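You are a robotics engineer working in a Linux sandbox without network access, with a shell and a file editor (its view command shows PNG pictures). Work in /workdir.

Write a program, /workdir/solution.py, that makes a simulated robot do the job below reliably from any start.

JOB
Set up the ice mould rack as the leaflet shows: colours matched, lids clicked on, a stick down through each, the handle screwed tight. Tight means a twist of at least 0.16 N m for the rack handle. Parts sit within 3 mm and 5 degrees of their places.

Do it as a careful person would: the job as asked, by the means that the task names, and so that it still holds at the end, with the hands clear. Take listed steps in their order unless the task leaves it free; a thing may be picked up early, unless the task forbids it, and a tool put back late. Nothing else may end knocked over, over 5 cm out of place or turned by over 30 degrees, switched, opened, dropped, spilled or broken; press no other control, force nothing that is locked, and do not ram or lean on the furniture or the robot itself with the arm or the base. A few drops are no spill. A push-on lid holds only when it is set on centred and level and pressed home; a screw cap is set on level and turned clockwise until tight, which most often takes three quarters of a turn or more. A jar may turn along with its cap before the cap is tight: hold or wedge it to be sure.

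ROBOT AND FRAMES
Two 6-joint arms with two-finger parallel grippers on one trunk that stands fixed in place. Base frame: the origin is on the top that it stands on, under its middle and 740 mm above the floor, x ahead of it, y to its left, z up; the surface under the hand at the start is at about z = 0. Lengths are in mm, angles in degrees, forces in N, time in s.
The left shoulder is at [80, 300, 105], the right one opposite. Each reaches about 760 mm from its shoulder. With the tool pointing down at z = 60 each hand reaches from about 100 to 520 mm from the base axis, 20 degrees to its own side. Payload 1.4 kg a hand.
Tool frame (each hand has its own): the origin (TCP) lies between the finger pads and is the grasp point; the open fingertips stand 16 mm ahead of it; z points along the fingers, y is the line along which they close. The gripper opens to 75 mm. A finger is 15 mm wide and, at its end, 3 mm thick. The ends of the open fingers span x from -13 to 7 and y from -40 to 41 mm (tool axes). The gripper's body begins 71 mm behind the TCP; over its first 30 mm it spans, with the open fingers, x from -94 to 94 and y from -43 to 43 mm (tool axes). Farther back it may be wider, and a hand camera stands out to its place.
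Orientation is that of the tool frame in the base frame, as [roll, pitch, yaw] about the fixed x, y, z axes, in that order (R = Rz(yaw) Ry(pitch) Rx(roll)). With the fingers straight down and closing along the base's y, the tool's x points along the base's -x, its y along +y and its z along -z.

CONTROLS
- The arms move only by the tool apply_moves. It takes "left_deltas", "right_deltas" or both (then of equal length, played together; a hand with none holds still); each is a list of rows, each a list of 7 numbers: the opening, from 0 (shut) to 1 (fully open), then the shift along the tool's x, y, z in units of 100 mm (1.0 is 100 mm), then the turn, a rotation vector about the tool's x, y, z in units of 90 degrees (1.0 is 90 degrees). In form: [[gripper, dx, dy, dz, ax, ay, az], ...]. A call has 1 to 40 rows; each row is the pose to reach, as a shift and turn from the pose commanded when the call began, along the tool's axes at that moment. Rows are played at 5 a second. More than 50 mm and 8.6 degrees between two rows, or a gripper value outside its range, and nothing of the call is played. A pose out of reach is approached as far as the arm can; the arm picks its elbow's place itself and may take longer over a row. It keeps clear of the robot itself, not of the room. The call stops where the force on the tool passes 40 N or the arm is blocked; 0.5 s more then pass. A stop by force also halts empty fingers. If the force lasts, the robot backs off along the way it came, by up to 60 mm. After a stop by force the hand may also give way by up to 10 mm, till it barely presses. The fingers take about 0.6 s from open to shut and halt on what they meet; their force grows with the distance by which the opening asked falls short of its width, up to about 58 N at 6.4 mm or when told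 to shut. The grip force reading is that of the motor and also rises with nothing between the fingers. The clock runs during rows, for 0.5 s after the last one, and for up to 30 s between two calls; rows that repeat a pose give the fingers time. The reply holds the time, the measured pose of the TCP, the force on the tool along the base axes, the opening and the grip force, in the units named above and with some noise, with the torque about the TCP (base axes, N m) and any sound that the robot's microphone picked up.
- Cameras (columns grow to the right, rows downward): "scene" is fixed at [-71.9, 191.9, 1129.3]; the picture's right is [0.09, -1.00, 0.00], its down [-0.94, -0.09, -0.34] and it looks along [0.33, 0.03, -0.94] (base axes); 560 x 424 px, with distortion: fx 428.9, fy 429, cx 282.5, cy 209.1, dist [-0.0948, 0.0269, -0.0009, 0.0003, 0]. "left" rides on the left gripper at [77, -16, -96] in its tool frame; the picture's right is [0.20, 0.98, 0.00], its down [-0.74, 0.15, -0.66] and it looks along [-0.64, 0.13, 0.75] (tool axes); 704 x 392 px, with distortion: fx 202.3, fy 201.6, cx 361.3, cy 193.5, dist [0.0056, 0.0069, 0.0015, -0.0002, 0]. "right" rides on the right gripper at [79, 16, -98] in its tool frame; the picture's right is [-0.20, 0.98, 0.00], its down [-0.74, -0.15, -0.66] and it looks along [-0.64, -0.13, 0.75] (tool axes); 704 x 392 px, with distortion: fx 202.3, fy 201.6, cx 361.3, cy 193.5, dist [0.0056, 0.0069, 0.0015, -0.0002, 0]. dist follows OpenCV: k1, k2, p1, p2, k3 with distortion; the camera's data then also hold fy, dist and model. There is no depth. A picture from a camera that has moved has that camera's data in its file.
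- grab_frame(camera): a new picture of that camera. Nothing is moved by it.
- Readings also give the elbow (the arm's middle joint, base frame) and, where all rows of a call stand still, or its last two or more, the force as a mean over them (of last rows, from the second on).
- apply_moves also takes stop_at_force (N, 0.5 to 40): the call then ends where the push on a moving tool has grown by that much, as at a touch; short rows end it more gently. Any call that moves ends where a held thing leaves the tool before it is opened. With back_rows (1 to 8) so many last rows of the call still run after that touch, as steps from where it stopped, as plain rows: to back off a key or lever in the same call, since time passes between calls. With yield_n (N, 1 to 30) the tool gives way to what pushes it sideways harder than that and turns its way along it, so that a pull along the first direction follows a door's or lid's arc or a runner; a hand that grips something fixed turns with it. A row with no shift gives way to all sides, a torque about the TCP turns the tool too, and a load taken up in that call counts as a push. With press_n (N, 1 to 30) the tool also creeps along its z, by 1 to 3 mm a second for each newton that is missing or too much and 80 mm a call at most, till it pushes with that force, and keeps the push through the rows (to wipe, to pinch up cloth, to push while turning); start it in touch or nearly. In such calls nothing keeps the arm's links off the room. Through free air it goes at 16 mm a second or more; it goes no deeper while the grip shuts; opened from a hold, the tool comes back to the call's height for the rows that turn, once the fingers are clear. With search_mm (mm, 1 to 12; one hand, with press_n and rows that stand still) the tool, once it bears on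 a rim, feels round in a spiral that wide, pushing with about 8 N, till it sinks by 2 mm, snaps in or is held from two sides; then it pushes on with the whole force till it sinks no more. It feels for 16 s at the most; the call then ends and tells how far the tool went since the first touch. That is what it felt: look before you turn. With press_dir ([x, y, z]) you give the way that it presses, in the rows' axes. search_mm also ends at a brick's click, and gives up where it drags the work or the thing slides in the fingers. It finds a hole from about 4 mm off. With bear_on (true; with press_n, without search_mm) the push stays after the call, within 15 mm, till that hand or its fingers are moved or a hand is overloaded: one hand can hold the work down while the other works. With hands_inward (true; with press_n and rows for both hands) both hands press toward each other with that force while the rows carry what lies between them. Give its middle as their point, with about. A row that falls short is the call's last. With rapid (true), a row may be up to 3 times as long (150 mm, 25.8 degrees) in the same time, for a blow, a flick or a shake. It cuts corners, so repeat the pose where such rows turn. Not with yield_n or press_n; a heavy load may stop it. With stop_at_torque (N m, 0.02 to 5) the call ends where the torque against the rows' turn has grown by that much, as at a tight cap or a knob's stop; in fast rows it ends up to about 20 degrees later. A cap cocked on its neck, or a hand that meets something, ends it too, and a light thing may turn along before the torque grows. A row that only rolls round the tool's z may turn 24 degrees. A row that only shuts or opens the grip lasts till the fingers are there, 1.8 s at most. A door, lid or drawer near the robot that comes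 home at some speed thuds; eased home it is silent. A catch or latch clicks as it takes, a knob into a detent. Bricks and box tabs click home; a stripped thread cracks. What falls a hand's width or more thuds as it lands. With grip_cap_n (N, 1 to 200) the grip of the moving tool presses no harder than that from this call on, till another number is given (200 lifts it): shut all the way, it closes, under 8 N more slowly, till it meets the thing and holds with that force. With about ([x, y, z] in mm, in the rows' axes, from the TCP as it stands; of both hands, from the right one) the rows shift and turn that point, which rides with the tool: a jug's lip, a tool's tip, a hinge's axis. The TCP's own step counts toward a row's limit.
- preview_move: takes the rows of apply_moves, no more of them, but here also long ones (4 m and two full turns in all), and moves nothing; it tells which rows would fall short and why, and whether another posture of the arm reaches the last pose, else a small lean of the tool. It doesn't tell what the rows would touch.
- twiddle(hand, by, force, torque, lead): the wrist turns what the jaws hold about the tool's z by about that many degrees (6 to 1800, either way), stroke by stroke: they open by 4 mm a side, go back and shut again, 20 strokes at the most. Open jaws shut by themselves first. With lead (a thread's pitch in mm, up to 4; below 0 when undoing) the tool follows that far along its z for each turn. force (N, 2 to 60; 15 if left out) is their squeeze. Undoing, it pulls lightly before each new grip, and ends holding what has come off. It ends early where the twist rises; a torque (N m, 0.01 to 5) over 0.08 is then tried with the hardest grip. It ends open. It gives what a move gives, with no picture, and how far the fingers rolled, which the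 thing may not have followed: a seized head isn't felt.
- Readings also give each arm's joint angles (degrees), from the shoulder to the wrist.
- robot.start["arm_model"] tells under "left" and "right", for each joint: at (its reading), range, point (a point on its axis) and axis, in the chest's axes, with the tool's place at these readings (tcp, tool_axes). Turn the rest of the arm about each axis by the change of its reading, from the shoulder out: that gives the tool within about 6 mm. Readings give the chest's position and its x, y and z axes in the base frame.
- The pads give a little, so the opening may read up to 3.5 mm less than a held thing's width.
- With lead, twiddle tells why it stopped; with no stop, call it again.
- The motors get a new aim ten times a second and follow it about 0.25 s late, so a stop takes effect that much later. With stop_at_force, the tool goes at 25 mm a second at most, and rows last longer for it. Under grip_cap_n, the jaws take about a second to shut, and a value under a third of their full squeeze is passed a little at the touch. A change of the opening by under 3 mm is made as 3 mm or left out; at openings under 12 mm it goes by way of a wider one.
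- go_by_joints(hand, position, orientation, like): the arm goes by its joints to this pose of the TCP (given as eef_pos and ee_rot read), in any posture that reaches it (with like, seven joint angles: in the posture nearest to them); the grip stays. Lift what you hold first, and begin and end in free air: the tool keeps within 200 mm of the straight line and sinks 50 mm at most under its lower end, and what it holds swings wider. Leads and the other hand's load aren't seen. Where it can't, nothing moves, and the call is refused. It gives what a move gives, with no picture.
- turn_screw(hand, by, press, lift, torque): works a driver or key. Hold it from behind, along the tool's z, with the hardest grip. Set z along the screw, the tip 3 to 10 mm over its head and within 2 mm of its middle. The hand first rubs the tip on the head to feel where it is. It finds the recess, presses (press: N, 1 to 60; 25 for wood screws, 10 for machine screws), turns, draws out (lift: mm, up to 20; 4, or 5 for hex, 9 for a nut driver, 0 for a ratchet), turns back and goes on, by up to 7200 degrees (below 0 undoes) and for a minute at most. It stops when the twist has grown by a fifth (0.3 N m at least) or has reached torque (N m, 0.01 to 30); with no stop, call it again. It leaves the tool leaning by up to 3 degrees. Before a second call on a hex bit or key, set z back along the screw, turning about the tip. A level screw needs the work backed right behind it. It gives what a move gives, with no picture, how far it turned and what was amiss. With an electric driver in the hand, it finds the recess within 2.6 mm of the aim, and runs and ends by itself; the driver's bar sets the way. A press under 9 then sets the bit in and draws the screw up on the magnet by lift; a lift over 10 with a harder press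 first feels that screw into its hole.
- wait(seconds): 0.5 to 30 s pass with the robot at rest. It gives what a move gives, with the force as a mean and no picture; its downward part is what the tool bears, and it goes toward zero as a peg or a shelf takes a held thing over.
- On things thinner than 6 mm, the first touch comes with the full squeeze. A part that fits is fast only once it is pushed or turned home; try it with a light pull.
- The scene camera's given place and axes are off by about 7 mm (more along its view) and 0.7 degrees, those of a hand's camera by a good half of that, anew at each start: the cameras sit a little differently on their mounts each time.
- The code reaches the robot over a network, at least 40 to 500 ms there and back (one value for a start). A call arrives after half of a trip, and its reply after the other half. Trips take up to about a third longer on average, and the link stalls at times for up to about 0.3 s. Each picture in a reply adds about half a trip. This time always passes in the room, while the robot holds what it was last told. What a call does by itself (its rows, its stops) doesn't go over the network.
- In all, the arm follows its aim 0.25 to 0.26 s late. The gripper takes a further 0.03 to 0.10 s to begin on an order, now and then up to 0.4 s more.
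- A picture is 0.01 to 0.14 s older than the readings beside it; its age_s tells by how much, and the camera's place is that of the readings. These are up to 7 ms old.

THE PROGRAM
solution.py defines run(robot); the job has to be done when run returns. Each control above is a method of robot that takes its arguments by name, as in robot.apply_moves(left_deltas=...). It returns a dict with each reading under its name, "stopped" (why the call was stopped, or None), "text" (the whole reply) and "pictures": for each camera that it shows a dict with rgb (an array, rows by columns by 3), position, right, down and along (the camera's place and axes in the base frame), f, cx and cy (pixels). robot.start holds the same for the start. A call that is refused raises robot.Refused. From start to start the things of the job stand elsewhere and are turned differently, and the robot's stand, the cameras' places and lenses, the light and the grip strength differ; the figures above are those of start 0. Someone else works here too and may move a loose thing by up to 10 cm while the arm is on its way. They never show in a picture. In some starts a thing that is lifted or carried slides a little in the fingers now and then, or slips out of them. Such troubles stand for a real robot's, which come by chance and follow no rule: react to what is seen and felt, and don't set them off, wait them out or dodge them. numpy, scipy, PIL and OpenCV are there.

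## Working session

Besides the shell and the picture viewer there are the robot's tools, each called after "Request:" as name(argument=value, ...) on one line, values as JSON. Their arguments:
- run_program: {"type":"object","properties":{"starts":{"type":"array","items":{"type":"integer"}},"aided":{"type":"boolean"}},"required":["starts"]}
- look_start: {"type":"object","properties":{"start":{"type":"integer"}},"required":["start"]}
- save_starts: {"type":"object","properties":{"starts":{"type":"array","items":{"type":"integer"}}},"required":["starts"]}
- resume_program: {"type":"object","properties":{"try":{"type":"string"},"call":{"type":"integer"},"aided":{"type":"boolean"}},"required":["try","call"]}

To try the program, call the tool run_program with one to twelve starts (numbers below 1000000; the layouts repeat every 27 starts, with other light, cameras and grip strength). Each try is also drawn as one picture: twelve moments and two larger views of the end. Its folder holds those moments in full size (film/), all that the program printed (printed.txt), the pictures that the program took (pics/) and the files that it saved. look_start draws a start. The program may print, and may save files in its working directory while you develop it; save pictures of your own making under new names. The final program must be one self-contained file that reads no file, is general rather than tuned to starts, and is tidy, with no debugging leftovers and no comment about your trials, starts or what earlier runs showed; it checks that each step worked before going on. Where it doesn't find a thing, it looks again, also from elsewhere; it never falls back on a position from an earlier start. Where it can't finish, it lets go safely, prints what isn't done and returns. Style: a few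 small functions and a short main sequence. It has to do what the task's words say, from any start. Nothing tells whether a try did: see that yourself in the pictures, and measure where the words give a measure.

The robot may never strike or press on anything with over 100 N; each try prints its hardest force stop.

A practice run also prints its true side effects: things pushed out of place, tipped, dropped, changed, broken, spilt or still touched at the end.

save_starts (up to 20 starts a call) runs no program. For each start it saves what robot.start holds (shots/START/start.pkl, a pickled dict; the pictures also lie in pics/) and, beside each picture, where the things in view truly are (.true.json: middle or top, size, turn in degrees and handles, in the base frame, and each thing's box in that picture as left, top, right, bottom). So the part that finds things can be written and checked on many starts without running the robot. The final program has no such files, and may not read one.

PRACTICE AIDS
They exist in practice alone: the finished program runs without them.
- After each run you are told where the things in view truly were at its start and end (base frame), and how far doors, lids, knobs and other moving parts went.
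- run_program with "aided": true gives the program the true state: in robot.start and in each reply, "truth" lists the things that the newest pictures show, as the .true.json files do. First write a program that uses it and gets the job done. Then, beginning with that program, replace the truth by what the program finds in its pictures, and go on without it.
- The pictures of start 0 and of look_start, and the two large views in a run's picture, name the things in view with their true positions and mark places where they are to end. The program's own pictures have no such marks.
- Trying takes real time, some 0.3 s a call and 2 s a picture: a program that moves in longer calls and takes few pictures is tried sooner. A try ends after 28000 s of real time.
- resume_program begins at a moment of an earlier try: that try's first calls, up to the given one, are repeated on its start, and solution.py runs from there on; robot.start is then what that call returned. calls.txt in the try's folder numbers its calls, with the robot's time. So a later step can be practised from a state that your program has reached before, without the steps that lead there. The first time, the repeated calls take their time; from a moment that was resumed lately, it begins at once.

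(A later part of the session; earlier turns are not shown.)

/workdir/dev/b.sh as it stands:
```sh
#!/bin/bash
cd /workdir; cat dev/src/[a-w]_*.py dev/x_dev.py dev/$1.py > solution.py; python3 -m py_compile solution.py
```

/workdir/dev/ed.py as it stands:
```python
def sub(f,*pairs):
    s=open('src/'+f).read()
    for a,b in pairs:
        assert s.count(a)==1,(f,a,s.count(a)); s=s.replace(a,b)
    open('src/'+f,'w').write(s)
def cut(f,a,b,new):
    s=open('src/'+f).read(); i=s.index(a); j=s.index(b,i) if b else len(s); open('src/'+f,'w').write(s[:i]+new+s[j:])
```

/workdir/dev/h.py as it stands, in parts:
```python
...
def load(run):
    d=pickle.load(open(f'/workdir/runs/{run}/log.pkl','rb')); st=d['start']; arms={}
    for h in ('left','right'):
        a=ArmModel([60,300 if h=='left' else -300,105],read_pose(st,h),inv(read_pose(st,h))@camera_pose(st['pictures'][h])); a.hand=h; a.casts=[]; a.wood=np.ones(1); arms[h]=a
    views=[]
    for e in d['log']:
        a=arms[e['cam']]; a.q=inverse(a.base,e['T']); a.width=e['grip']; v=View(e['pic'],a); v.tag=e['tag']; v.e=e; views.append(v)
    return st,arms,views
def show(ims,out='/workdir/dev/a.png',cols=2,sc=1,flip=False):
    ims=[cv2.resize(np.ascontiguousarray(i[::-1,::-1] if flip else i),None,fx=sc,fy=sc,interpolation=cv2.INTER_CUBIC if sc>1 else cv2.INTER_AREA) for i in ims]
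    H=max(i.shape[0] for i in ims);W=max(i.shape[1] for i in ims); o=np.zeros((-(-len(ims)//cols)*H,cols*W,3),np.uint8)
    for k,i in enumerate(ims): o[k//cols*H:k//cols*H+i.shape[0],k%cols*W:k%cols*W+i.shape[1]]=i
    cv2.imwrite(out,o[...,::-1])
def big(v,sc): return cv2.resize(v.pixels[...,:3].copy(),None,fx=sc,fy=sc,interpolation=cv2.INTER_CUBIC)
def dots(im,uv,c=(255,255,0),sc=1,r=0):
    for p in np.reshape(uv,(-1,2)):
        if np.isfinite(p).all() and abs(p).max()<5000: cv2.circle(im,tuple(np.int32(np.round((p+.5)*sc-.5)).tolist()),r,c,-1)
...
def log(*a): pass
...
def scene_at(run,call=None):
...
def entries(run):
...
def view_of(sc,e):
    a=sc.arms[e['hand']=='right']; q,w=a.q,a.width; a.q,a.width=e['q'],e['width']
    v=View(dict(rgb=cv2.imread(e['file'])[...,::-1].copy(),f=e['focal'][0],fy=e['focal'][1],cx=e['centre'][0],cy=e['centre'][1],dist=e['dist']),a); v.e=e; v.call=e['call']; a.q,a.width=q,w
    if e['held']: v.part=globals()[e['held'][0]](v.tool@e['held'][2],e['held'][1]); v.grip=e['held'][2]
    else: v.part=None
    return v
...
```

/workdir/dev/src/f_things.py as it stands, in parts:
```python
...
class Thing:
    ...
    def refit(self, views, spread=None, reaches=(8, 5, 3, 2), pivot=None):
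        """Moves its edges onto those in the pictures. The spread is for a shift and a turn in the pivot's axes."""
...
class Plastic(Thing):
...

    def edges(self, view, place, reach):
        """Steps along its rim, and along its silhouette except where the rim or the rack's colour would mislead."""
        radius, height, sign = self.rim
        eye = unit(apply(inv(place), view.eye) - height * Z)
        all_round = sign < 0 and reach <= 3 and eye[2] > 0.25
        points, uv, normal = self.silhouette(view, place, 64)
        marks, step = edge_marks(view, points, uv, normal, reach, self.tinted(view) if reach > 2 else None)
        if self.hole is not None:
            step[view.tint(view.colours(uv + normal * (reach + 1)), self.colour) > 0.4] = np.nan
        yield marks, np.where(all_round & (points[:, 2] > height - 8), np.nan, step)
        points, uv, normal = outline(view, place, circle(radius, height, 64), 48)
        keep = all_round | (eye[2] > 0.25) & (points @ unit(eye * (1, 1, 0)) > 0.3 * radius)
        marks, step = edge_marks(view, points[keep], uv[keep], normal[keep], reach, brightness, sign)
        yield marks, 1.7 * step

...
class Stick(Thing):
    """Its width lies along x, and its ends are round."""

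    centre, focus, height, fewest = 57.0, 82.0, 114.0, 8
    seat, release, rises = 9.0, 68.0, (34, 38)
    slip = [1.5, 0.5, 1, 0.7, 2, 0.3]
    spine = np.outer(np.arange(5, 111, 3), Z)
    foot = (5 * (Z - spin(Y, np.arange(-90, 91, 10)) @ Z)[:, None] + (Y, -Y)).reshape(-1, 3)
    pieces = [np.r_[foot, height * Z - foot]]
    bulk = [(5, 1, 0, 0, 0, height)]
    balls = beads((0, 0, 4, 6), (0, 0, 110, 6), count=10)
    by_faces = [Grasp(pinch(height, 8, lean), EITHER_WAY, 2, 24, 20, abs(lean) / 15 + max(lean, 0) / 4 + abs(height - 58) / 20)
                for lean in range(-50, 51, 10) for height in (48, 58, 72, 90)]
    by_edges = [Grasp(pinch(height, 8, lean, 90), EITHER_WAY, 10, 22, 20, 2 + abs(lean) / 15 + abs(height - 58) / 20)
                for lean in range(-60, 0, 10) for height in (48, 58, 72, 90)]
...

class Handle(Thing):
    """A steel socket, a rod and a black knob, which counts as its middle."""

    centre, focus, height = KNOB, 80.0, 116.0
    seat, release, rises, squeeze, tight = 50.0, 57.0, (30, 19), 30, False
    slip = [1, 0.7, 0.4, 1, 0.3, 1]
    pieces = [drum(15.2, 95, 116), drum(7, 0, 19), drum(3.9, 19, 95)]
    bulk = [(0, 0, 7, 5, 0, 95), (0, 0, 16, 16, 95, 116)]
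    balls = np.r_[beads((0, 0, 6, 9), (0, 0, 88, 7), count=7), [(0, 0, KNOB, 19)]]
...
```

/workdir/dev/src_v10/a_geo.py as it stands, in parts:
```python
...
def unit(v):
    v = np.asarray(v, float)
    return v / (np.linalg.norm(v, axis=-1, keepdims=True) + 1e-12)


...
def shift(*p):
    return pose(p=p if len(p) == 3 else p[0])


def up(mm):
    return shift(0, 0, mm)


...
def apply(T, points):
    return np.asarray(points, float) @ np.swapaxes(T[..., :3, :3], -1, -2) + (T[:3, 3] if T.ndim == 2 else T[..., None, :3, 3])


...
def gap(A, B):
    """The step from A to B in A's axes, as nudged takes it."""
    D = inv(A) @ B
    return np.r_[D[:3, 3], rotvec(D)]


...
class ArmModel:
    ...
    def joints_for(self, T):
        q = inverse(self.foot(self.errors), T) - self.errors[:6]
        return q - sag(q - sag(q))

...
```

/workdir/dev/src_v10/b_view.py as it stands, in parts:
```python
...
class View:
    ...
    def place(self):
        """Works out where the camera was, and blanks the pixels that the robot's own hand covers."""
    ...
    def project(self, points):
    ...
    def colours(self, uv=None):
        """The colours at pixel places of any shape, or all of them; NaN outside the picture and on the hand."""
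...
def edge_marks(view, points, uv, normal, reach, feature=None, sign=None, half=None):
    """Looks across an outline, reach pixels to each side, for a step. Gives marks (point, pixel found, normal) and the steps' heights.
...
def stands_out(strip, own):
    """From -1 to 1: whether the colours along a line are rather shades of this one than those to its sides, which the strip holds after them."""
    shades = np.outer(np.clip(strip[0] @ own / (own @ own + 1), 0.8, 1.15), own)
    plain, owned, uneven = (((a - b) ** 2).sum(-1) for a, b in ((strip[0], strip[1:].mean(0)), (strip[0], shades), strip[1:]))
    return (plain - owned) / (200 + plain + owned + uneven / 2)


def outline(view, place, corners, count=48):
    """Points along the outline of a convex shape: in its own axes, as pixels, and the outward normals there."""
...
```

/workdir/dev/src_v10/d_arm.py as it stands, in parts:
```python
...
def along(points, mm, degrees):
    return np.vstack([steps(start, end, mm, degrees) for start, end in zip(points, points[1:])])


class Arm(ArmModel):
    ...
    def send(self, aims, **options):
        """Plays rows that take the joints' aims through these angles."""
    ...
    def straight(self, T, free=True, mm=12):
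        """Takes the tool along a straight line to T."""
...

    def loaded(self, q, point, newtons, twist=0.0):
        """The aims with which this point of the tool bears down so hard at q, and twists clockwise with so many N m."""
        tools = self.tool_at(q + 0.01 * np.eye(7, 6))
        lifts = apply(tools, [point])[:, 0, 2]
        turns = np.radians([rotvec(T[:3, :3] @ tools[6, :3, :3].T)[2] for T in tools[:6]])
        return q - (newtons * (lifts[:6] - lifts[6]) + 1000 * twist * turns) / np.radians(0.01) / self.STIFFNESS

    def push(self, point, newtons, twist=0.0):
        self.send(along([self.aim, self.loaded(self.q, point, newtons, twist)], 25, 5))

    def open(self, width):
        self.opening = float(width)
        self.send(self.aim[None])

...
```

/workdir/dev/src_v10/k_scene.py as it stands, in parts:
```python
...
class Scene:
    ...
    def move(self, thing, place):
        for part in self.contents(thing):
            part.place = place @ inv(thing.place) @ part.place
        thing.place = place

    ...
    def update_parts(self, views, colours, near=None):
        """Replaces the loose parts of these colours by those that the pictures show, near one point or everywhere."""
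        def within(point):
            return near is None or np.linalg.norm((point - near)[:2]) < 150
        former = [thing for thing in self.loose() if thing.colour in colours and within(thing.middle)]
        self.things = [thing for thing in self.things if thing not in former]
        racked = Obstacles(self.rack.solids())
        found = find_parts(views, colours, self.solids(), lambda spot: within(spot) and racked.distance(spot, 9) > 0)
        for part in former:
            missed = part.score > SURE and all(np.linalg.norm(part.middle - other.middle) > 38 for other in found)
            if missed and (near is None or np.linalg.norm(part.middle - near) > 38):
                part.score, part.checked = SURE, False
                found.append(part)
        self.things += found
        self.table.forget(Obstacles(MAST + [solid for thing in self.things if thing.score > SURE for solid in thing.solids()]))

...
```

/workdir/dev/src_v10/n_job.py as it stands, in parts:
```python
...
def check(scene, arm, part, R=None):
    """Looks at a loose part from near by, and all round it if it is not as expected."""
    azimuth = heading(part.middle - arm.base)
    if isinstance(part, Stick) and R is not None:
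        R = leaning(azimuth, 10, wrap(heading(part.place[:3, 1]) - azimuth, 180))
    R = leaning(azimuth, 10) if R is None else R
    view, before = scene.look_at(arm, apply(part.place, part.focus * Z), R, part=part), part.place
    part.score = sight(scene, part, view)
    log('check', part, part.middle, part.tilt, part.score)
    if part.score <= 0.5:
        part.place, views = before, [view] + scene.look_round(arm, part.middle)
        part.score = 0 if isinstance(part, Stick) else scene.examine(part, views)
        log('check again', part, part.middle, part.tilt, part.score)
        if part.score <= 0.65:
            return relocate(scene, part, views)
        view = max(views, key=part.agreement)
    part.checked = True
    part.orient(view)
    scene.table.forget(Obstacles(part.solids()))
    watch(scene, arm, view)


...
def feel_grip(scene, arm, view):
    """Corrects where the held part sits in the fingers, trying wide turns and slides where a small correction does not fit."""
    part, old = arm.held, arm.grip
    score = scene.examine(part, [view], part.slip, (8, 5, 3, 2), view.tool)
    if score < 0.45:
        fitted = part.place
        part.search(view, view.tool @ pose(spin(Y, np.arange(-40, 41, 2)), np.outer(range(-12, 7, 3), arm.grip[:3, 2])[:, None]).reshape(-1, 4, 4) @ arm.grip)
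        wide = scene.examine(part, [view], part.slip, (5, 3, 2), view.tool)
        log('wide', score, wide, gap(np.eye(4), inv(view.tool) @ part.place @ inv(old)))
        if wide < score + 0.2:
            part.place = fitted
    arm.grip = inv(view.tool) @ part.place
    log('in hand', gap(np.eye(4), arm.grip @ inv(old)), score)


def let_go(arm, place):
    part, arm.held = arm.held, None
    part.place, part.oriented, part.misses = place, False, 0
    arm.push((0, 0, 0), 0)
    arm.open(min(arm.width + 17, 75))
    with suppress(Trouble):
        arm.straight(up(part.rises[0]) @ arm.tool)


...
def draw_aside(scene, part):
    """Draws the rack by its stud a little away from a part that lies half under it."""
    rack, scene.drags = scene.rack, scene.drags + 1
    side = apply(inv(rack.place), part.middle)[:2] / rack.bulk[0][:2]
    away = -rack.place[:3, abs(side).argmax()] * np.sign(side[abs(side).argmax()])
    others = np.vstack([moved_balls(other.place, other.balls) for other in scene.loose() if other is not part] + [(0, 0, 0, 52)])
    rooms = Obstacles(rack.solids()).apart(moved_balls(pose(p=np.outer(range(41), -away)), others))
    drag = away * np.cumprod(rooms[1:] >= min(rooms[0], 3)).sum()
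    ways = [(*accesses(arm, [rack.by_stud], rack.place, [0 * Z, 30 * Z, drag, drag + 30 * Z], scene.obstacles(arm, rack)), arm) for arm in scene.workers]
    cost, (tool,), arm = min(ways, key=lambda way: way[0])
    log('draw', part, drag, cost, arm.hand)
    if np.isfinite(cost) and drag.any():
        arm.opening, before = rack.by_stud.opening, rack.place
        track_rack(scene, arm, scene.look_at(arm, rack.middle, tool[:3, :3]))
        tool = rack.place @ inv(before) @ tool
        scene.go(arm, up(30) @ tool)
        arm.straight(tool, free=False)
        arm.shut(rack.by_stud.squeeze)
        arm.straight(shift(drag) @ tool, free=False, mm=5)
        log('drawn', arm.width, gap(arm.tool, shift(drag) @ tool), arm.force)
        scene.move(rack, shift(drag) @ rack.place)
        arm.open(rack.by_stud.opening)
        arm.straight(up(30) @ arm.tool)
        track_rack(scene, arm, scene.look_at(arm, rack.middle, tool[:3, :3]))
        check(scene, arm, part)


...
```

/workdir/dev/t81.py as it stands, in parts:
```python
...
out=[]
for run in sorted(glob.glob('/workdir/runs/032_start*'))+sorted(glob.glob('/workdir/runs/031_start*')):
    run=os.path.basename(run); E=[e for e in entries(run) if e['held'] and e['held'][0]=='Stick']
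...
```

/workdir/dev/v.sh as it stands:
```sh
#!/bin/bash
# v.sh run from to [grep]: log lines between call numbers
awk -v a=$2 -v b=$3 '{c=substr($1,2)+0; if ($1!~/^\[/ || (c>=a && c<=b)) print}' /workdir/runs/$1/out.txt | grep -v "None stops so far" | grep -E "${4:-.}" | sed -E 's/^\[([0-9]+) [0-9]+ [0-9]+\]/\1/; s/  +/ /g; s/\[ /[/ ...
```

View /workdir/dev/a.png

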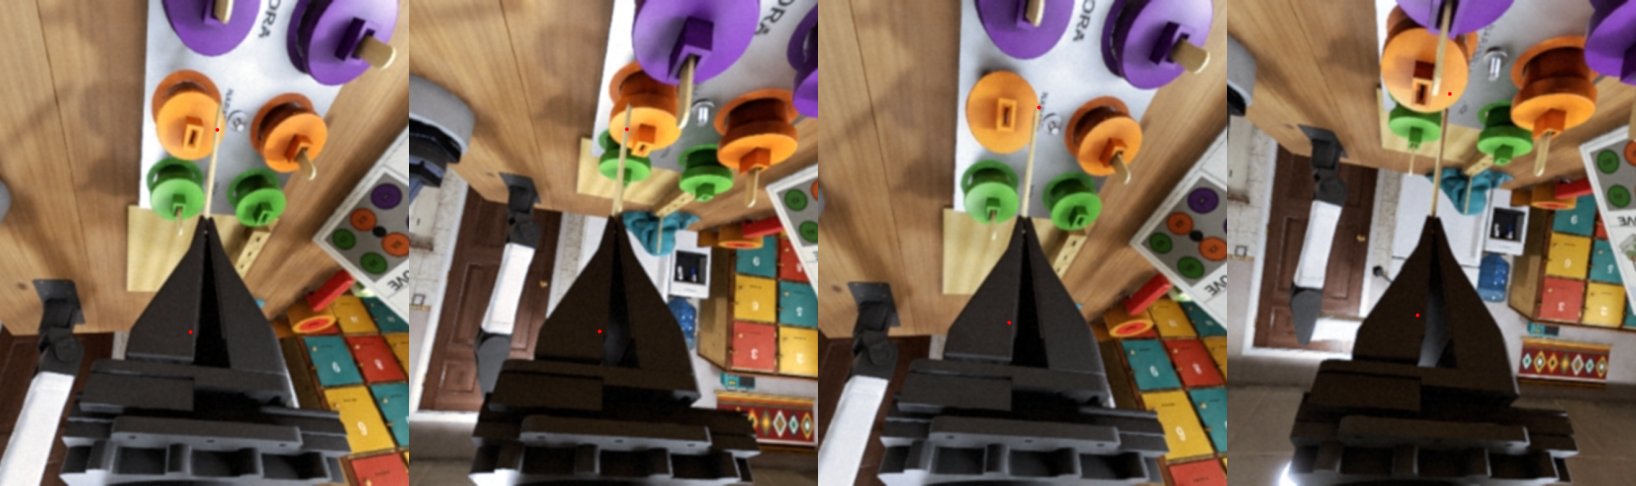

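```bash
cd /workdir/dev; cat > /tmp/e.py <<'E'
from ed import *
cut('f_things.py','''    def edges(self, view, place, reach):
        """The strip along''','''class Handle''','''    def overhang(self, view, place):
        """The picture's direction toward its foot, and how many pixels farther than that its strip runs; NaN if the strip has no clear end."""
        uv, normal, half = self.strip(view, place)
        down, beyond = unit(uv[0] - uv[3]), np.arange(-45, 50, 0.5)
        foot = ((view.project(apply(place, self.foot)) - uv[0]) @ down).max()
        strip = view.colours(uv[0] + np.outer(beyond + foot, down) + np.outer((0, -1, 1), (half[0] + 2.2) * normal[0])[:, None])
        seen = np.isfinite(strip).all((0, 2))
        if self.hole is not None or not seen[beyond < -8].any():
            return down, np.nan
        beyond, strip = beyond[seen], strip[:, seen]
        total = stands_out(strip, np.median(strip[0, :20], 0)).cumsum() - 0.004 * beyond ** 2
        end = beyond[total.argmax()] + 0.25
        return down, end if total.max() > total[abs(beyond - end) > 3].max(initial=-9) + 1 else np.nan

    def edges(self, view, place, reach):
        """The strip along its middle line, and its foot where that strip ends."""
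        uv, normal, half = self.strip(view, place)
        yield edge_marks(view, self.spine, uv, normal, reach, half=half)
        down, end = self.overhang(view, place)
        if abs(end) < 12:
            points, uv, normal = outline(view, place, self.foot, 120)
            tip = normal @ down > 0.75
            yield np.c_[points, uv + end * down, normal][tip], np.full(tip.sum(), 99.0)

    def follow(self, view):
        """A foot that is far off has slid along its length rather than swung."""
        down, end = self.overhang(view, self.place)
        if abs(end) > 5:
            slides = np.arange(-30, 15, 0.5)
            runs = (view.project(apply(self.place, np.outer(slides, Z))) - view.project(self.place[:3, 3])) @ down
            self.place = self.place @ up(slides[np.nan_to_num(abs(runs - end), nan=999).argmin()])

    def search(self, view, places):
        """Its edges tell wide turns already."""


''')
E
PYTHONPATH=. python3 /tmp/e.py; cat > t102.py <<'E'
from h import *
ims=[];n=0;nn=0
for run in sorted(os.path.basename(r) for r in glob.glob('/workdir/runs/035_start*')+glob.glob('/workdir/runs/034_start*')+glob.glob('/workdir/runs/032_start*')):
    try: E=[e for e in entries(run) if e['held'] and e['held'][0]=='Stick']
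    except Exception: continue
    if not E: continue
    sc=scene_at(run,E[0]['call'])
    for e in E:
        v=view_of(sc,e); st=v.part; d,end=st.overhang(v,st.place); 
        st.refit([v],[0.01,.5,.01,.7,.01,.3],(8,5),v.tool); d,end2=st.overhang(v,st.place); n+=1; nn+=np.isnan(end2)
        if abs(end2)>4 or abs(end)>4:
            print(run,e['call'],end,end2); s=2; im=big(v,s); o=v.project(st.place[:3,3]); dots(im,o,(255,0,0),s,2); dots(im,o+d*end2,(0,0,255),s,2)
            x=int(np.clip(o[0]-30,0,640)); y=int(np.clip(o[1]-55,0,280)); im=im[y*s:(y+110)*s,x*s:(x+60)*s].copy(); cv2.putText(im,f'{run[1:3]} {run[-3:]} {e["call"]}',(2,12),0,.45,(255,255,255),1); ims.append(im)
print(n,nn); show(ims[:48],cols=12)
E
python3 t102.py | tail -50
```

```text
032_start134 470 11.75 11.75
032_start134 565 -4.25 -4.25
032_start134 594 -8.25 -8.25
032_start134 605 -8.25 -8.75
032_start134 622 -20.25 -20.25
032_start134 638 -26.75 -26.75
032_start135 527 15.25 15.25
032_start135 585 10.25 10.25
032_start136 632 -3.75 -4.25
032_start136 697 11.75 11.75
032_start136 727 -5.75 -5.25
032_start136 769 nan -5.25
032_start138 619 28.75 28.75
032_start138 647 -22.75 -6.75
032_start138 649 -8.75 -8.75
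032_start138 689 nan -9.75
032_start138 715 -11.25 -11.25
032_start138 743 -11.25 -11.25
032_start138 767 -21.75 -21.75
032_start141 451 -12.25 -11.75
032_start141 482 -4.75 -4.25
032_start141 512 -32.25 -32.25
032_start141 572 9.25 10.25
032_start141 602 -10.25 -10.25
032_start141 615 -5.25 -5.25
032_start142 521 -4.75 -4.75
032_start142 548 -3.75 -4.25
032_start142 578 -6.25 -6.25
032_start142 589 -9.75 -9.75
032_start142 599 -10.25 -10.25
032_start142 613 -17.25 -17.25
032_start142 624 -19.75 nan
032_start142 626 -19.75 -19.75
032_start143 766 -4.75 -4.75
035_start118 554 -5.75 nan
035_start118 590 32.25 32.25
035_start118 592 nan 17.75
035_start118 602 11.25 11.75
035_start118 604 -12.75 -12.75
035_start118 649 -39.25 -39.25
035_start119 468 4.75 nan
035_start119 501 nan 23.75
035_start133 500 -4.75 -4.75
035_start137 609 -5.25 -5.25
035_start140 512 -4.75 -4.75
035_start140 573 7.25 nan
035_start141 500 -4.75 -4.25
035_start142 490 -5.25 -5.25
035_start142 638 -35.25 -8.25
323 117
```

View /workdir/dev/a.png

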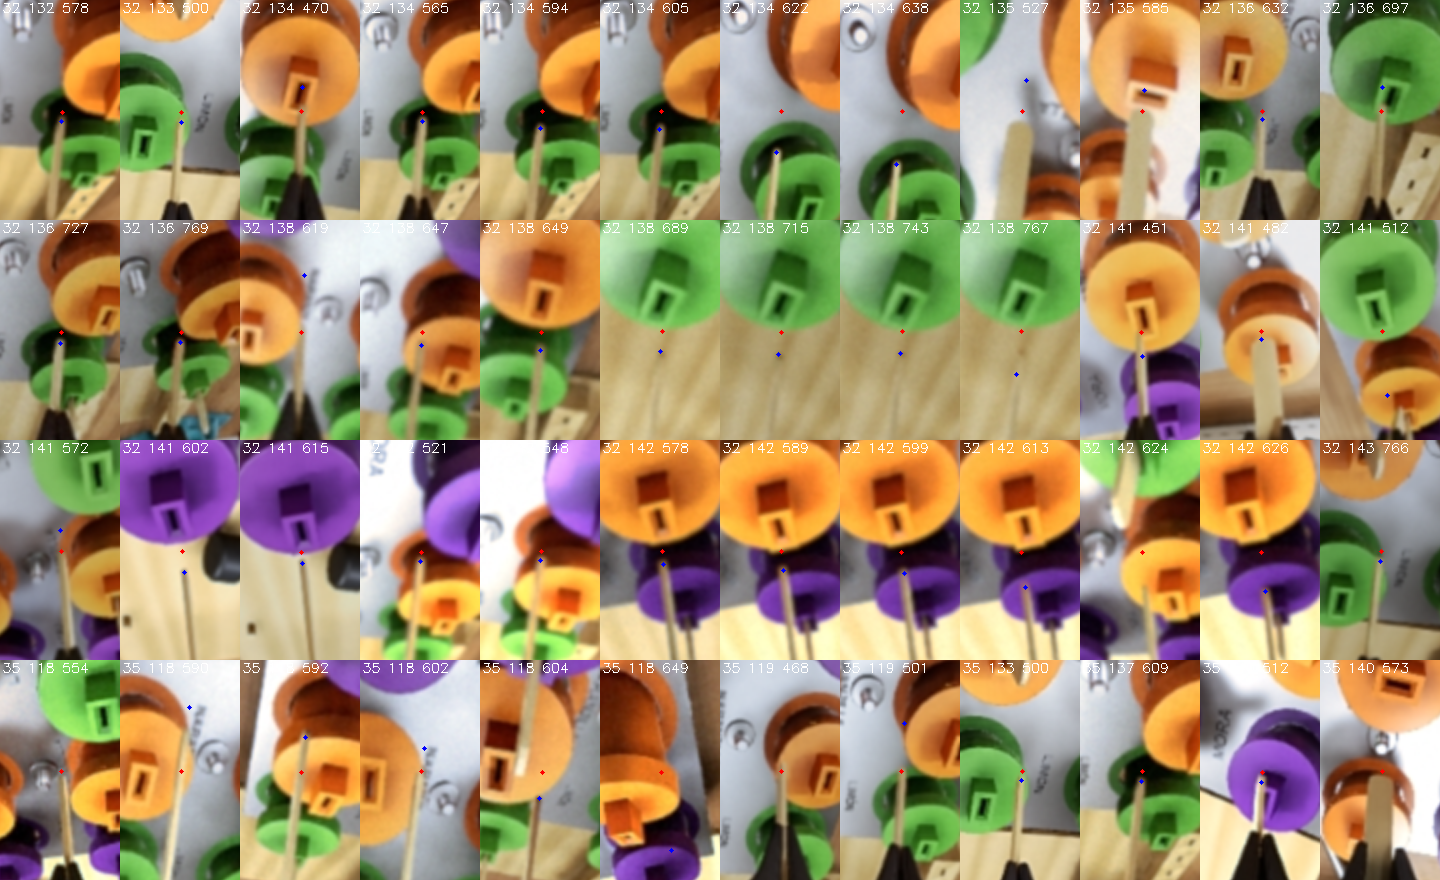

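```bash
cd /workdir/dev; cat > /tmp/e.py <<'E'
from ed import *
sub('f_things.py',("def overhang(self, view, place):","def overhang(self, view, place, farthest):"),
("np.arange(-45, 50, 0.5)","np.arange(-45, farthest, 0.5)"),
("""        down, end = self.overhang(view, place)
        if abs(end) < 12:""","""        down, end = self.overhang(view, place, 20)
        if np.isfinite(end):"""),
("""    def follow(self, view):
        \"\"\"A foot that is far off has slid along its length rather than swung.\"\"\"
        down, end = self.overhang(view, self.place)
        if abs(end) > 5:
            slides = np.arange(-30, 15, 0.5)
            runs = (view.project(apply(self.place, np.outer(slides, Z))) - view.project(self.place[:3, 3])) @ down
            self.place = self.place @ up(slides[np.nan_to_num(abs(runs - end), nan=999).argmin()])
""","""    def slide(self, view):
        \"\"\"Lets it slide down in the fingers, or takes that back, where its foot is far off in the picture.\"\"\"
        down, end = self.overhang(view, self.place, 50)
        if abs(end) > (3 if self.slid else 7):
            slides = np.arange(-self.slid, 30, 0.5)
            runs = (view.project(apply(self.place, np.outer(-slides, Z))) - view.project(self.place[:3, 3])) @ down
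            slide = slides[np.nan_to_num(abs(runs - end), nan=999).argmin()]
            self.place, self.slid = self.place @ up(-slide), self.slid + slide
"""),
("    slip = [1.5, 0.5, 1, 0.7, 2, 0.3]\n","    slip, slid = [1.5, 0.5, 1, 0.7, 2, 0.3], 0.0\n"))
sub('n_job.py',("""    part, old = arm.held, arm.grip
    score =""","""    part, old = arm.held, arm.grip
    if isinstance(part, Stick) and not part.misses:
        part.slide(view)
    score ="""),
("part.place, part.oriented, part.misses = place, False, 0","part.place, part.oriented, part.misses, part.slid = place, False, 0, 0.0"),
("""        if part.score <= 0.65:
            return""","""        if part.score <= 0.65 - 0.07 * min(part.looks, 3):
            part.looks += 1
            return"""),
("""        arm.straight(shift(drag) @ tool, free=False, mm=5)
        log('drawn', arm.width, gap(arm.tool, shift(drag) @ tool), arm.force)
        scene.move(rack, shift(drag) @ rack.place)
""","""        start = arm.tool
        arm.haul(shift(drag) @ start)
        log('drawn', arm.width, gap(arm.tool, shift(drag) @ tool), arm.force)
        scene.move(rack, shift((arm.tool - start)[:3, 3] * (1, 1, 0)) @ rack.place)
        arm.push((0, 0, 0), 0)
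"""))
sub('d_arm.py',("""    def loaded(self""","""    def haul(self, T, newtons=30):
        \"\"\"Takes the tool to T against a resistance, by leading the aims with what the joints lag, up to this force.\"\"\"
        for _ in range(25):
            way = (T - self.tool)[:3, 3]
            if np.linalg.norm(way) < 3 or np.linalg.norm(self.force) > newtons:
                break
            goal = self.joints_for(shift(min(8 / np.linalg.norm(way) - 1, 0) * way) @ T)
            self.send(along([self.aim, self.aim + 0.8 * (goal - self.q)], 12, 3))
            log('   hauled', gap(self.tool, T), self.force)

    def loaded(self"""))
sub('k_scene.py',("""        for part in former:
            missed =""","""        for part in former:
            for other in found:
                if type(other) is type(part) and np.linalg.norm(part.middle - other.middle) < 15:
                    other.looks, other.failures = part.looks, part.failures
            missed ="""))
E
PYTHONPATH=. python3 /tmp/e.py; cat t98.py; grep -h -i "leant" /workdir/runs/03[2-5]*/out.txt | cut -c1-200 | head; cat src/a_geo.py | sed -n 95,195p
```

```text
from h import *
for run,cs in (('035_start118',range(66,75)),('030_start126',range(60,78))):
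    sc=scene_at(run,0); a=sc.arms[1]; l=sc.arms[0]; E=entries(run); ql=[e for e in E if e['hand']=='left' and e['call']<60][-1]['q']
    for e in E:
        if e['call'] in cs and e['hand']=='right':
            B=a.balls(e['q'],0); J,T=a.links_at(e['q'])
            print(run,e['call'],e['q'].round(),'mast',Obstacles(MAST).apart(B).round(),'left',Obstacles(l.solids()).apart(B).round(),'leaflet',Obstacles(sc.fixed[-1:]).apart(B).round(),'elbow',J[1].round(),'wrist',J[2].round())
    print(sc.rack.place[:3,3], sc.holder.place[:3,3], sc.fixed[-1][0][:3,3])
[646 1155 69]    >> apply_moves None the left upper arm leant on something, up to 4 N
[69 135 4]    >> apply_moves None the right forearm leant on something, up to 10 N
[70 137 4]    >> apply_moves None the right forearm leant on something, up to 9 N
[72 140 4]    >> apply_moves None the right forearm leant on something, up to 9 N
    a = np.arange(n) * 2 * np.pi / n
    return np.c_[radius * np.cos(a), radius * np.sin(a), np.full(n, float(z))]


def drum(radius, low, high):
    return np.r_[circle(radius, low, 64), circle(radius, high, 64)]


# The arm: shoulder offset, upper arm, forearm, wrist link, and the TCP seen from the wrist.
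SHOULDER, UPPER, FOREARM, WRIST, REACH = 20.0, 264.0, np.array([245.0, 0, 60]), 74.0, np.array([44.0, 0, 166.3])
LIMITS = np.array([[-145, 145], [-88, 118], [30, 175], [-88, 88], [-88, 88], [-118, 118]], float)


def chain(base, q):
    """For joint angles q (any leading shape): the places of shoulder, elbow and the two wrist joints, and the tool's pose."""
    q = np.moveaxis(np.asarray(q, float), -1, 0)
    yaw, fore = spin(Z, q[0]), q[1] + q[2] - 90
    last = yaw @ spin(Y, fore + q[3])
    links = [yaw @ (SHOULDER * X), yaw @ spin(Y, q[1]) @ (UPPER * Z), yaw @ spin(Y, fore) @ FOREARM, last @ (WRIST * X)]
    joints = base + np.cumsum(links, 0)
    R = last @ spin(Z, q[4]) @ spin(X, q[5]) @ spin(Y, 90)
    return joints, pose(R, joints[-1] + R @ REACH)


def forward(base, q):
    return chain(base, q)[1]


def inverse(base, T):
    """Joint angles for tool poses T. Where the arm is too short, it is stretched beyond the elbow's limit."""
    wrist = T[..., :3, 3] - T[..., :3, :3] @ REACH - base
    yaw = heading(wrist)
    R = spin(Z, -yaw) @ T[..., :3, :3]
    pitch = np.degrees(np.arctan2(-R[..., 2, 2], R[..., 0, 2]))
    side = np.degrees(np.arcsin(np.clip(R[..., 1, 2], -1, 1)))
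    rest = spin(Z, -side) @ spin(Y, -pitch) @ R
    r = np.hypot(wrist[..., 0], wrist[..., 1]) - SHOULDER - WRIST * np.cos(np.radians(pitch))
    z = wrist[..., 2] + WRIST * np.sin(np.radians(pitch))
    d, fore = np.hypot(r, z), np.linalg.norm(FOREARM)
    upper = np.degrees(np.arctan2(r, z) - np.arccos(np.clip((d * d + UPPER ** 2 - fore ** 2) / (2 * d * UPPER), -1, 1)))
    elbow = np.degrees(np.arccos(np.clip((d * d - UPPER ** 2 - fore ** 2) / (2 * UPPER * fore), -1, 1)) + np.arctan2(FOREARM[2], FOREARM[0]))
    roll = np.degrees(np.arctan2(rest[..., 2, 1], rest[..., 1, 1]))
    return np.stack([yaw, upper, elbow, wrap(pitch - upper - elbow + 90), side, roll], -1)


def slack(q):
    """Degrees left to the nearest joint limit; negative when out of reach."""
    return np.minimum(q - LIMITS[:, 0], LIMITS[:, 1] - q).min(-1)


def leaning(azimuth, tilt, roll=0.0, side=0.0):
    """Tool axes: fingers down, leaning by tilt toward the azimuth and by side across it, then rolled."""
    return spin(Z, azimuth) @ spin(Y, -np.asarray(tilt)) @ spin(X, side) @ spin(Z, roll) @ DOWN


def sag(q):
    """How far the arm's weight bends shoulder and elbow beyond what they read, as against their usual bend."""
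    upper, fore = np.sin(np.radians(q[..., 1:2])), np.cos(np.radians(q[..., 1:2] + q[..., 2:3] - 104))
    return (0.57 * upper + 1.51 * fore - 1.39) * np.eye(6)[1] + (0.73 * fore - 0.58) * np.eye(6)[2]


class ArmModel:
    """Where an arm's tool and camera truly are for given joint readings."""

    SPREAD = np.array([0.45, 0.45, 0.4, 2.5, 1.5, 2, 1, 1, 1.2, 2, 2, 4.5, 0.3, 0.3, 0.3])
    DROOP = 2.8  # how far the tool hangs below its reading at the start

    def __init__(self, base, start, mount):
        self.base, self.given_mount = np.asarray(base, float), mount
        self.first = inverse(self.base, start)
        self.errors = np.zeros(15)  # of the six joints, the tool's first place, the camera's place and its turn

    def foot(self, errors):
        return errors[6:9] + forward(self.base, self.first)[:3, 3] - self.DROOP * Z - forward(0, self.first + sag(self.first) + errors[:6])[:3, 3]

    def links_at(self, q, errors=None):
        errors = self.errors if errors is None else errors
        return chain(self.foot(errors), q + sag(q) + errors[:6])

    def tool_at(self, q, errors=None):
        return self.links_at(q, errors)[1]

    def joints_for(self, T):
        q = inverse(self.foot(self.errors), T) - self.errors[:6]
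        return q - sag(q - sag(q))

    def mount(self, errors=None):
        return nudged(self.given_mount, (self.errors if errors is None else errors)[9:])


def box(low, high):
    return grid(*zip(low, high)).reshape(-1, 3)


def hand_pieces(width):
    """The hand as convex pieces, each given by its corners in the tool's axes."""
    tip = np.array([[x, y, z] for z, xs, ys in ((16, (-7, 5), (0, 3)), (-7, (-28, 7), (0, 8)), (-55, (-58, 8), (2, 26)), (-68, (-58, 8), (2, 26)))
                    for x in xs for y in ys], float)
    heel = box((-92, 2, -70), (-50, 28, -54))
    fingers = [(piece + width / 2 * Y) * [1, side, 1] for side in (1, -1) for piece in (tip, heel)]
    return fingers + [box((-95, -48, -95), (3, 48, -62)), box((-76, -32, -160), (-12, 32, -95))]
```

```bash
cd /workdir/dev; ls ../runs/035_start118/film | head -20; sed -n 66,76p ../runs/035_start118/calls.txt | cut -c1-200; python3 t98.py; grep -l leant ../runs/*/out.txt; W=200 ./v.sh 032_start141 636 650
```

```text
00_0s.png
01_41s.png
02_96s.png
03_135s.png
04_218s.png
05_302s.png
06_467s.png
07_641s.png
08_794s.png
09_927s.png
10_1151s.png
11_1323s.png
66 129.8 s grab_frame
67 132.5 s apply_moves
68 132.8 s grab_frame
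69 135.2 s apply_moves
70 136.6 s apply_moves
71 137.0 s grab_frame
72 140.3 s apply_moves
73 140.7 s grab_frame
74 145.0 s apply_moves
75 145.4 s grab_frame
76 148.1 s apply_moves
035_start118 66 [ 49.  15.  78.  69.  28. -95.] mast 30.0 left 30.0 leaflet 30.0 elbow [ 107. -227.  362.] wrist [267. -37. 407.]
035_start118 68 [ 81.  16.  82.  50. -24. -60.] mast 22.0 left 30.0 leaflet 30.0 elbow [  66. -201.  360.] wrist [106.  46. 384.]
035_start118 71 [ 85.  41.  46.  74. -37. -30.] mast 6.0 left 24.0 leaflet 30.0 elbow [  68. -102.  306.] wrist [ 89. 139. 378.]
035_start118 73 [ 57.  13.  82.  50.  11. -13.] mast 30.0 left 30.0 leaflet 30.0 elbow [  95. -227.  364.] wrist [230. -17. 399.]
[292.07 149.64   0.  ] [ 399. -110.    8.] [519.86 164.64  -1.8 ]
030_start126 60 [  2.  -2.  96.  77.  -2. -91.] mast 30.0 left 30.0 leaflet 30.0 elbow [  63. -301.  373.] wrist [ 312. -290.  412.]
030_start126 62 [-30.  -3.  97.  77.  -2. -91.] mast 30.0 left 30.0 leaflet 30.0 elbow [  58. -307.  373.] wrist [ 273. -433.  412.]
030_start126 64 [  58.   49.   31.   75.   31. -114.] mast 30.0 left 30.0 leaflet 30.0 elbow [ 165. -113.  279.] wrist [287.  86. 376.]
030_start126 66 [ 70.   6. 102.  35.   5. -96.] mast 30.0 left 30.0 leaflet 30.0 elbow [  66. -253.  372.] wrist [151. -16. 350.]
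030_start126 68 [ 83.  34.  62.  57. -23. -83.] mast 10.0 left 27.0 leaflet 30.0 elbow [  69. -132.  326.] wrist [100. 116. 357.]
030_start126 72 [ 74.  14.  87.  37. -16.  40.] mast 30.0 left 30.0 leaflet 30.0 elbow [  73. -216.  364.] wrist [142.  27. 369.]
030_start126 75 [50. 17. 86. 52. 23. 92.] mast 30.0 left 30.0 leaflet 30.0 elbow [ 114. -224.  361.] wrist [277. -31. 359.]
[283.64 246.67   0.  ] [393. -14.   8.] [504.2  247.31  -1.8 ]
../runs/007_start15/out.txt
../runs/007_start24/out.txt
../runs/026_start118/out.txt
../runs/030_start126/out.txt
../runs/032_start141/out.txt
../runs/035_start118/out.txt
641 shut 30.60 31 [-1.4 1.2 -0.6 -0. 0.3 -0.2] [0.3 0.3 0.5]
643 in hand [-1. -0.8 0.3 0.2 -0.1 0.4] 0.83
643 deliver handle None [-7.8 11.8 113.1 58.7 0. -0.6]
646 >> apply_moves None the left upper arm leant on something, up to 4 N
647 touch down handle [206. 278.1 14.8] [-1.4 -0.7 -0.5 -0.1 -0.5 0.1] [-0.2 -1.1 4.4]
650 choose handle [309.4 262.6 24. ] 85.00 left 1 6
```

```bash
cd /workdir/dev; python3 - <<'E'
import cv2,glob
f=sorted(glob.glob('../runs/032_start141/film/*.png'))
a=cv2.imread('../runs/035_start118/film/03_135s.png'); print(a.shape,[x[-12:] for x in f])
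b=cv2.imread([x for x in f if x.split('_')[-1].startswith('11')][-1] if any(x.split('_')[-1].startswith('11') for x in f) else f[-2])
import numpy as np
cv2.imwrite('a.png',np.hstack([a,b]))
E
```

```text
(400, 640, 3) ['lm/00_0s.png', 'm/01_43s.png', '/02_105s.png', '/03_153s.png', '/04_254s.png', '/05_352s.png', '/06_546s.png', '/07_755s.png', '/08_930s.png', '09_1088s.png', '10_1339s.png', '11_1549s.png']
```

View /workdir/dev/a.png

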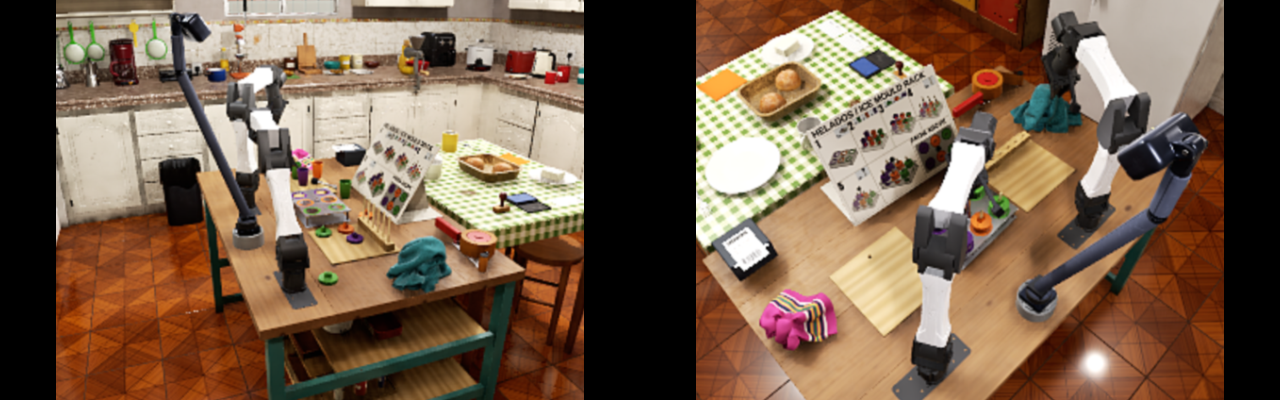

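```bash
cd /workdir; cat > solution.py <<'E'
def run(robot):
    print(robot.start["text"])
    robot.grab_frame(camera="scene")
    print(robot.wait(seconds=1)["text"])
E
```

```text
(no output)
```

Request:
resume_program(try="035_start118", call=70)

```text
start 118: the program ran to its end; ended at 139 s after 2 calls; force stops 0; side effects: none; picture: runs/036_start118/film.png
truly, at the start (base frame, mm): ice mould rack middle [290.0, 150.0, 31.0], turned -90.0 degrees; purple ice mould middle [323.0, 415.0, 43.0], turned -90.0 degrees; lolly stick middle [395.0, -25.0, 65.0], turned -90.0 degrees; purple ice mould middle [220.0, 386.0, 43.0], turned 149.0 degrees; lolly stick middle [395.0, -61.0, 65.0], turned -90.0 degrees; orange ice mould middle [408.0, 478.0, 43.0], turned -35.0 degrees; lolly stick middle [395.0, -97.0, 65.0], turned -90.0 degrees; lolly stick middle [395.0, -133.0, 65.0], turned -90.0 degrees; green ice mould middle [320.0, 500.0, 43.0], turned -16.0 degrees; lolly stick middle [395.0, -169.0, 65.0], turned -90.0 degrees; green ice mould middle [441.0, 246.0, 35.0], turned 157.0 degrees; lolly stick middle [395.0, -205.0, 65.0], turned -90.0 degrees; purple mould lid middle [107.0, -99.0, 13.0], turned 38.0 degrees; purple mould lid middle [323.0, -115.0, 21.0], turned -90.0 degrees; orange mould lid middle [444.0, 54.0, 13.0], turned -109.0 degrees; orange mould lid middle [323.0, -39.0, 21.0], turned -90.0 degrees
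truly, at the end (base frame, mm): ice mould rack middle [290.0, 150.0, 31.0], turned -90.0 degrees; purple ice mould middle [323.0, 415.0, 43.0], turned -90.0 degrees; lolly stick middle [395.0, -25.0, 65.0], turned -90.0 degrees; purple ice mould middle [220.0, 386.0, 43.0], turned 149.0 degrees; lolly stick middle [395.0, -61.0, 65.0], turned -90.0 degrees; orange ice mould middle [408.0, 478.0, 43.0], turned -35.0 degrees; lolly stick middle [395.0, -97.0, 65.0], turned -90.0 degrees; orange ice mould middle [125.0, 514.0, 35.0], turned -60.0 degrees; lolly stick middle [395.0, -133.0, 65.0], turned -90.0 degrees; green ice mould middle [320.0, 500.0, 43.0], turned -16.0 degrees; lolly stick middle [395.0, -169.0, 65.0], turned -90.0 degrees; green ice mould middle [441.0, 246.0, 35.0], turned 157.0 degrees; lolly stick middle [395.0, -205.0, 65.0], turned -90.0 degrees; purple mould lid middle [323.0, -115.0, 21.0], turned -90.0 degrees; orange mould lid middle [444.0, 54.0, 13.0], turned -109.0 degrees; orange mould lid middle [323.0, -39.0, 21.0], turned -90.0 degrees
clock: 136.6
left_eef_pos: [245.9, 522.6, 228.8]
left_ee_rot: [179.9, 22.5, -129.9]
left_wrist_force: [0.3, -0.5, -0.5]
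left_mean force: [0.36, -0.11, -0.46]
left_ft_torque: [0.02, -0.02, -0.03]
left_grip_width: 0.0
left_gripper_force: 0.1
left_joint angles: [-50.1, -2.9, 0.0, 83.6, 76.8, 90.1, 0.0]
left_elbow: [64.1, 305.1, 368.9]
right_eef_pos: [221.0, 148.6, 184.5]
right_ee_rot: [-138.5, 0.3, -72.1]
right_wrist_force: [0.8, -6.7, -1.1]
right_mean force: [0.52, -6.87, -1.43]
right_ft_torque: [-0.17, 0.05, 0.02]
right_grip_width: 0.0
right_gripper_force: 40.8
right_joint angles: [84.7, 40.7, 0.0, 46.1, 73.7, 127.4, -29.8]
right_elbow: [78.0, -108.8, 305.1]
right joints allow a turn about the tool's z of: [150.0, -90.0]
the right forearm leant on something, up to 9 N
chest position: [0.1, 0.2, 105.0]
chest axes: [[1.0, 0.0, 0.0], [0.0, 1.0, 0.0], [0.0, 0.0, 1.0]]
clock: 139.1
left_eef_pos: [246.0, 522.6, 228.8]
left_ee_rot: [179.9, 22.5, -129.9]
left_wrist_force: [0.2, 0.0, -1.2]
left_mean force: [-0.08, 0.01, -0.34]
left_ft_torque: [0.0, -0.01, -0.03]
left_grip_width: 0.0
left_gripper_force: 0.0
left_joint angles: [-50.1, -2.9, 0.0, 83.6, 76.8, 90.1, 0.0]
left_elbow: [64.1, 305.1, 368.9]
right_eef_pos: [221.0, 148.7, 184.6]
right_ee_rot: [-138.4, 0.3, -72.1]
right_wrist_force: [0.6, -7.1, -1.3]
right_mean force: [0.64, -6.81, -1.29]
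right_ft_torque: [-0.13, 0.0, 0.0]
right_grip_width: 0.0
right_gripper_force: 41.0
right_joint angles: [84.7, 40.7, 0.0, 46.0, 73.7, 127.4, -29.8]
right_elbow: [78.0, -108.8, 305.1]
the right forearm leant on something, up to 9 N
chest position: [0.1, 0.2, 105.0]
chest axes: [[1.0, 0.0, 0.0], [0.0, 1.0, 0.0], [0.0, 0.0, 1.0]]
```

```bash
cd /workdir/dev; ./b.sh e20; ls ../runs/036_start118/ ../runs/036_start118/film ../runs/036_start118/pics; python3 - <<'E'
import cv2,glob,numpy as np
f=cv2.imread('../runs/036_start118/film.png'); print(f.shape)
cv2.imwrite('a.png',f[f.shape[0]//2:])
E
```

```text
../runs/036_start118/:
calls.txt
film
film.png
pics
printed.txt
solution.py

../runs/036_start118/film:
00_0s.png
01_15s.png
02_27s.png
03_41s.png
04_54s.png
05_64s.png
06_78s.png
07_96s.png
08_107s.png
09_121s.png
10_135s.png
11_139s.png

../runs/036_start118/pics:
092_scene.json
092_scene.png
(1000, 1280, 3)
```

View /workdir/dev/a.png

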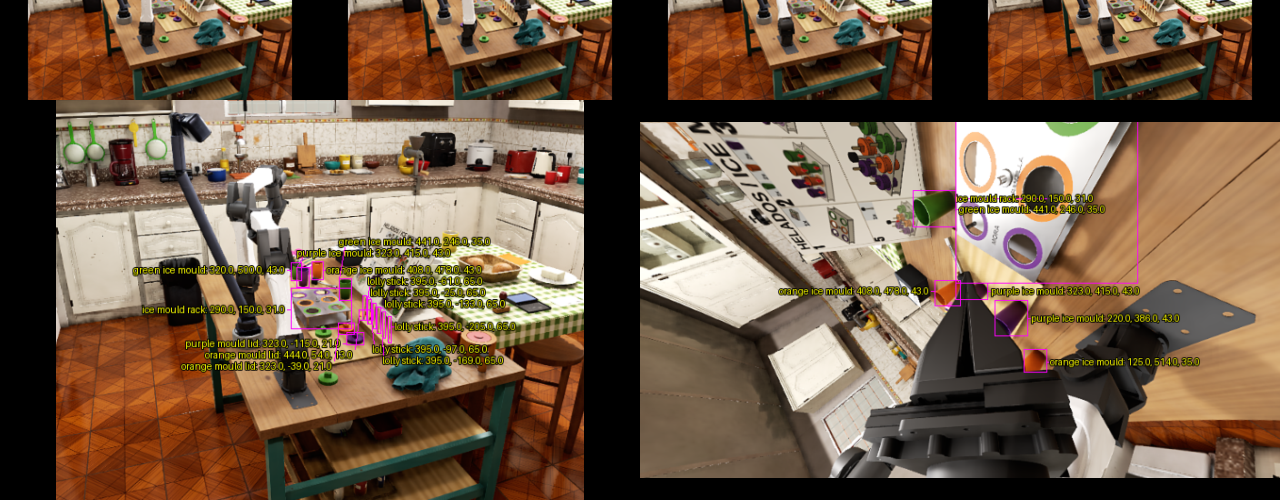

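```bash
cd /workdir/dev; python3 - <<'E'
import json,glob,numpy as np
for f in sorted(glob.glob('../shots/*/pics/*scene.json'))[:8]+glob.glob('../runs/036_start118/pics/*scene.json'):
    d=json.load(open(f)); print(f,np.round(d['position']))
E
grep -h leant ../runs/007_start15/out.txt ../runs/007_start24/out.txt ../runs/026_start118/out.txt | cut -c1-200 | head -8
```

```text
../shots/0/pics/000_scene.json [ -72.  192. 1129.]
../shots/1/pics/000_scene.json [  54. 1026.  328.]
../shots/10/pics/000_scene.json [-526. 1184. 1210.]
../shots/11/pics/000_scene.json [-298. -400.  728.]
../shots/12/pics/000_scene.json [  52.  -74. 1068.]
../shots/13/pics/000_scene.json [  47.  443. 1086.]
../shots/14/pics/000_scene.json [ -968. -1483.   972.]
../shots/15/pics/000_scene.json [  33.  493. 1107.]
../runs/036_start118/pics/092_scene.json [ -267. -1395.   735.]
STOP None ['the right forearm leant on something, up to 7 N', 'chest position: [-0.2, 0.2, 105.0]', 'chest axes: [[1.0, 0.0, 0.0], [0.0, 1.0, 0.0], [0.0, 0.0, 1.0]]']
STOP None ['the left upper arm leant on something, up to 4 N', 'chest position: [-0.2, 0.2, 105.0]', 'chest axes: [[1.0, 0.0, 0.0], [0.0, 1.0, 0.0], [0.0, 0.0, 1.0]]']
STOP None ['the right forearm leant on something, up to 8 N', 'chest position: [0.1, 0.1, 105.1]', 'chest axes: [[1.0, 0.0, 0.0], [0.0, 1.0, 0.0], [0.0, 0.0, 1.0]]']
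[69 138 7]    >> apply_moves None the right forearm leant on something, up to 13 N
[70 140 7]    >> apply_moves None the right forearm leant on something, up to 11 N
[71 143 7]    >> apply_moves None the right forearm leant on something, up to 11 N
```

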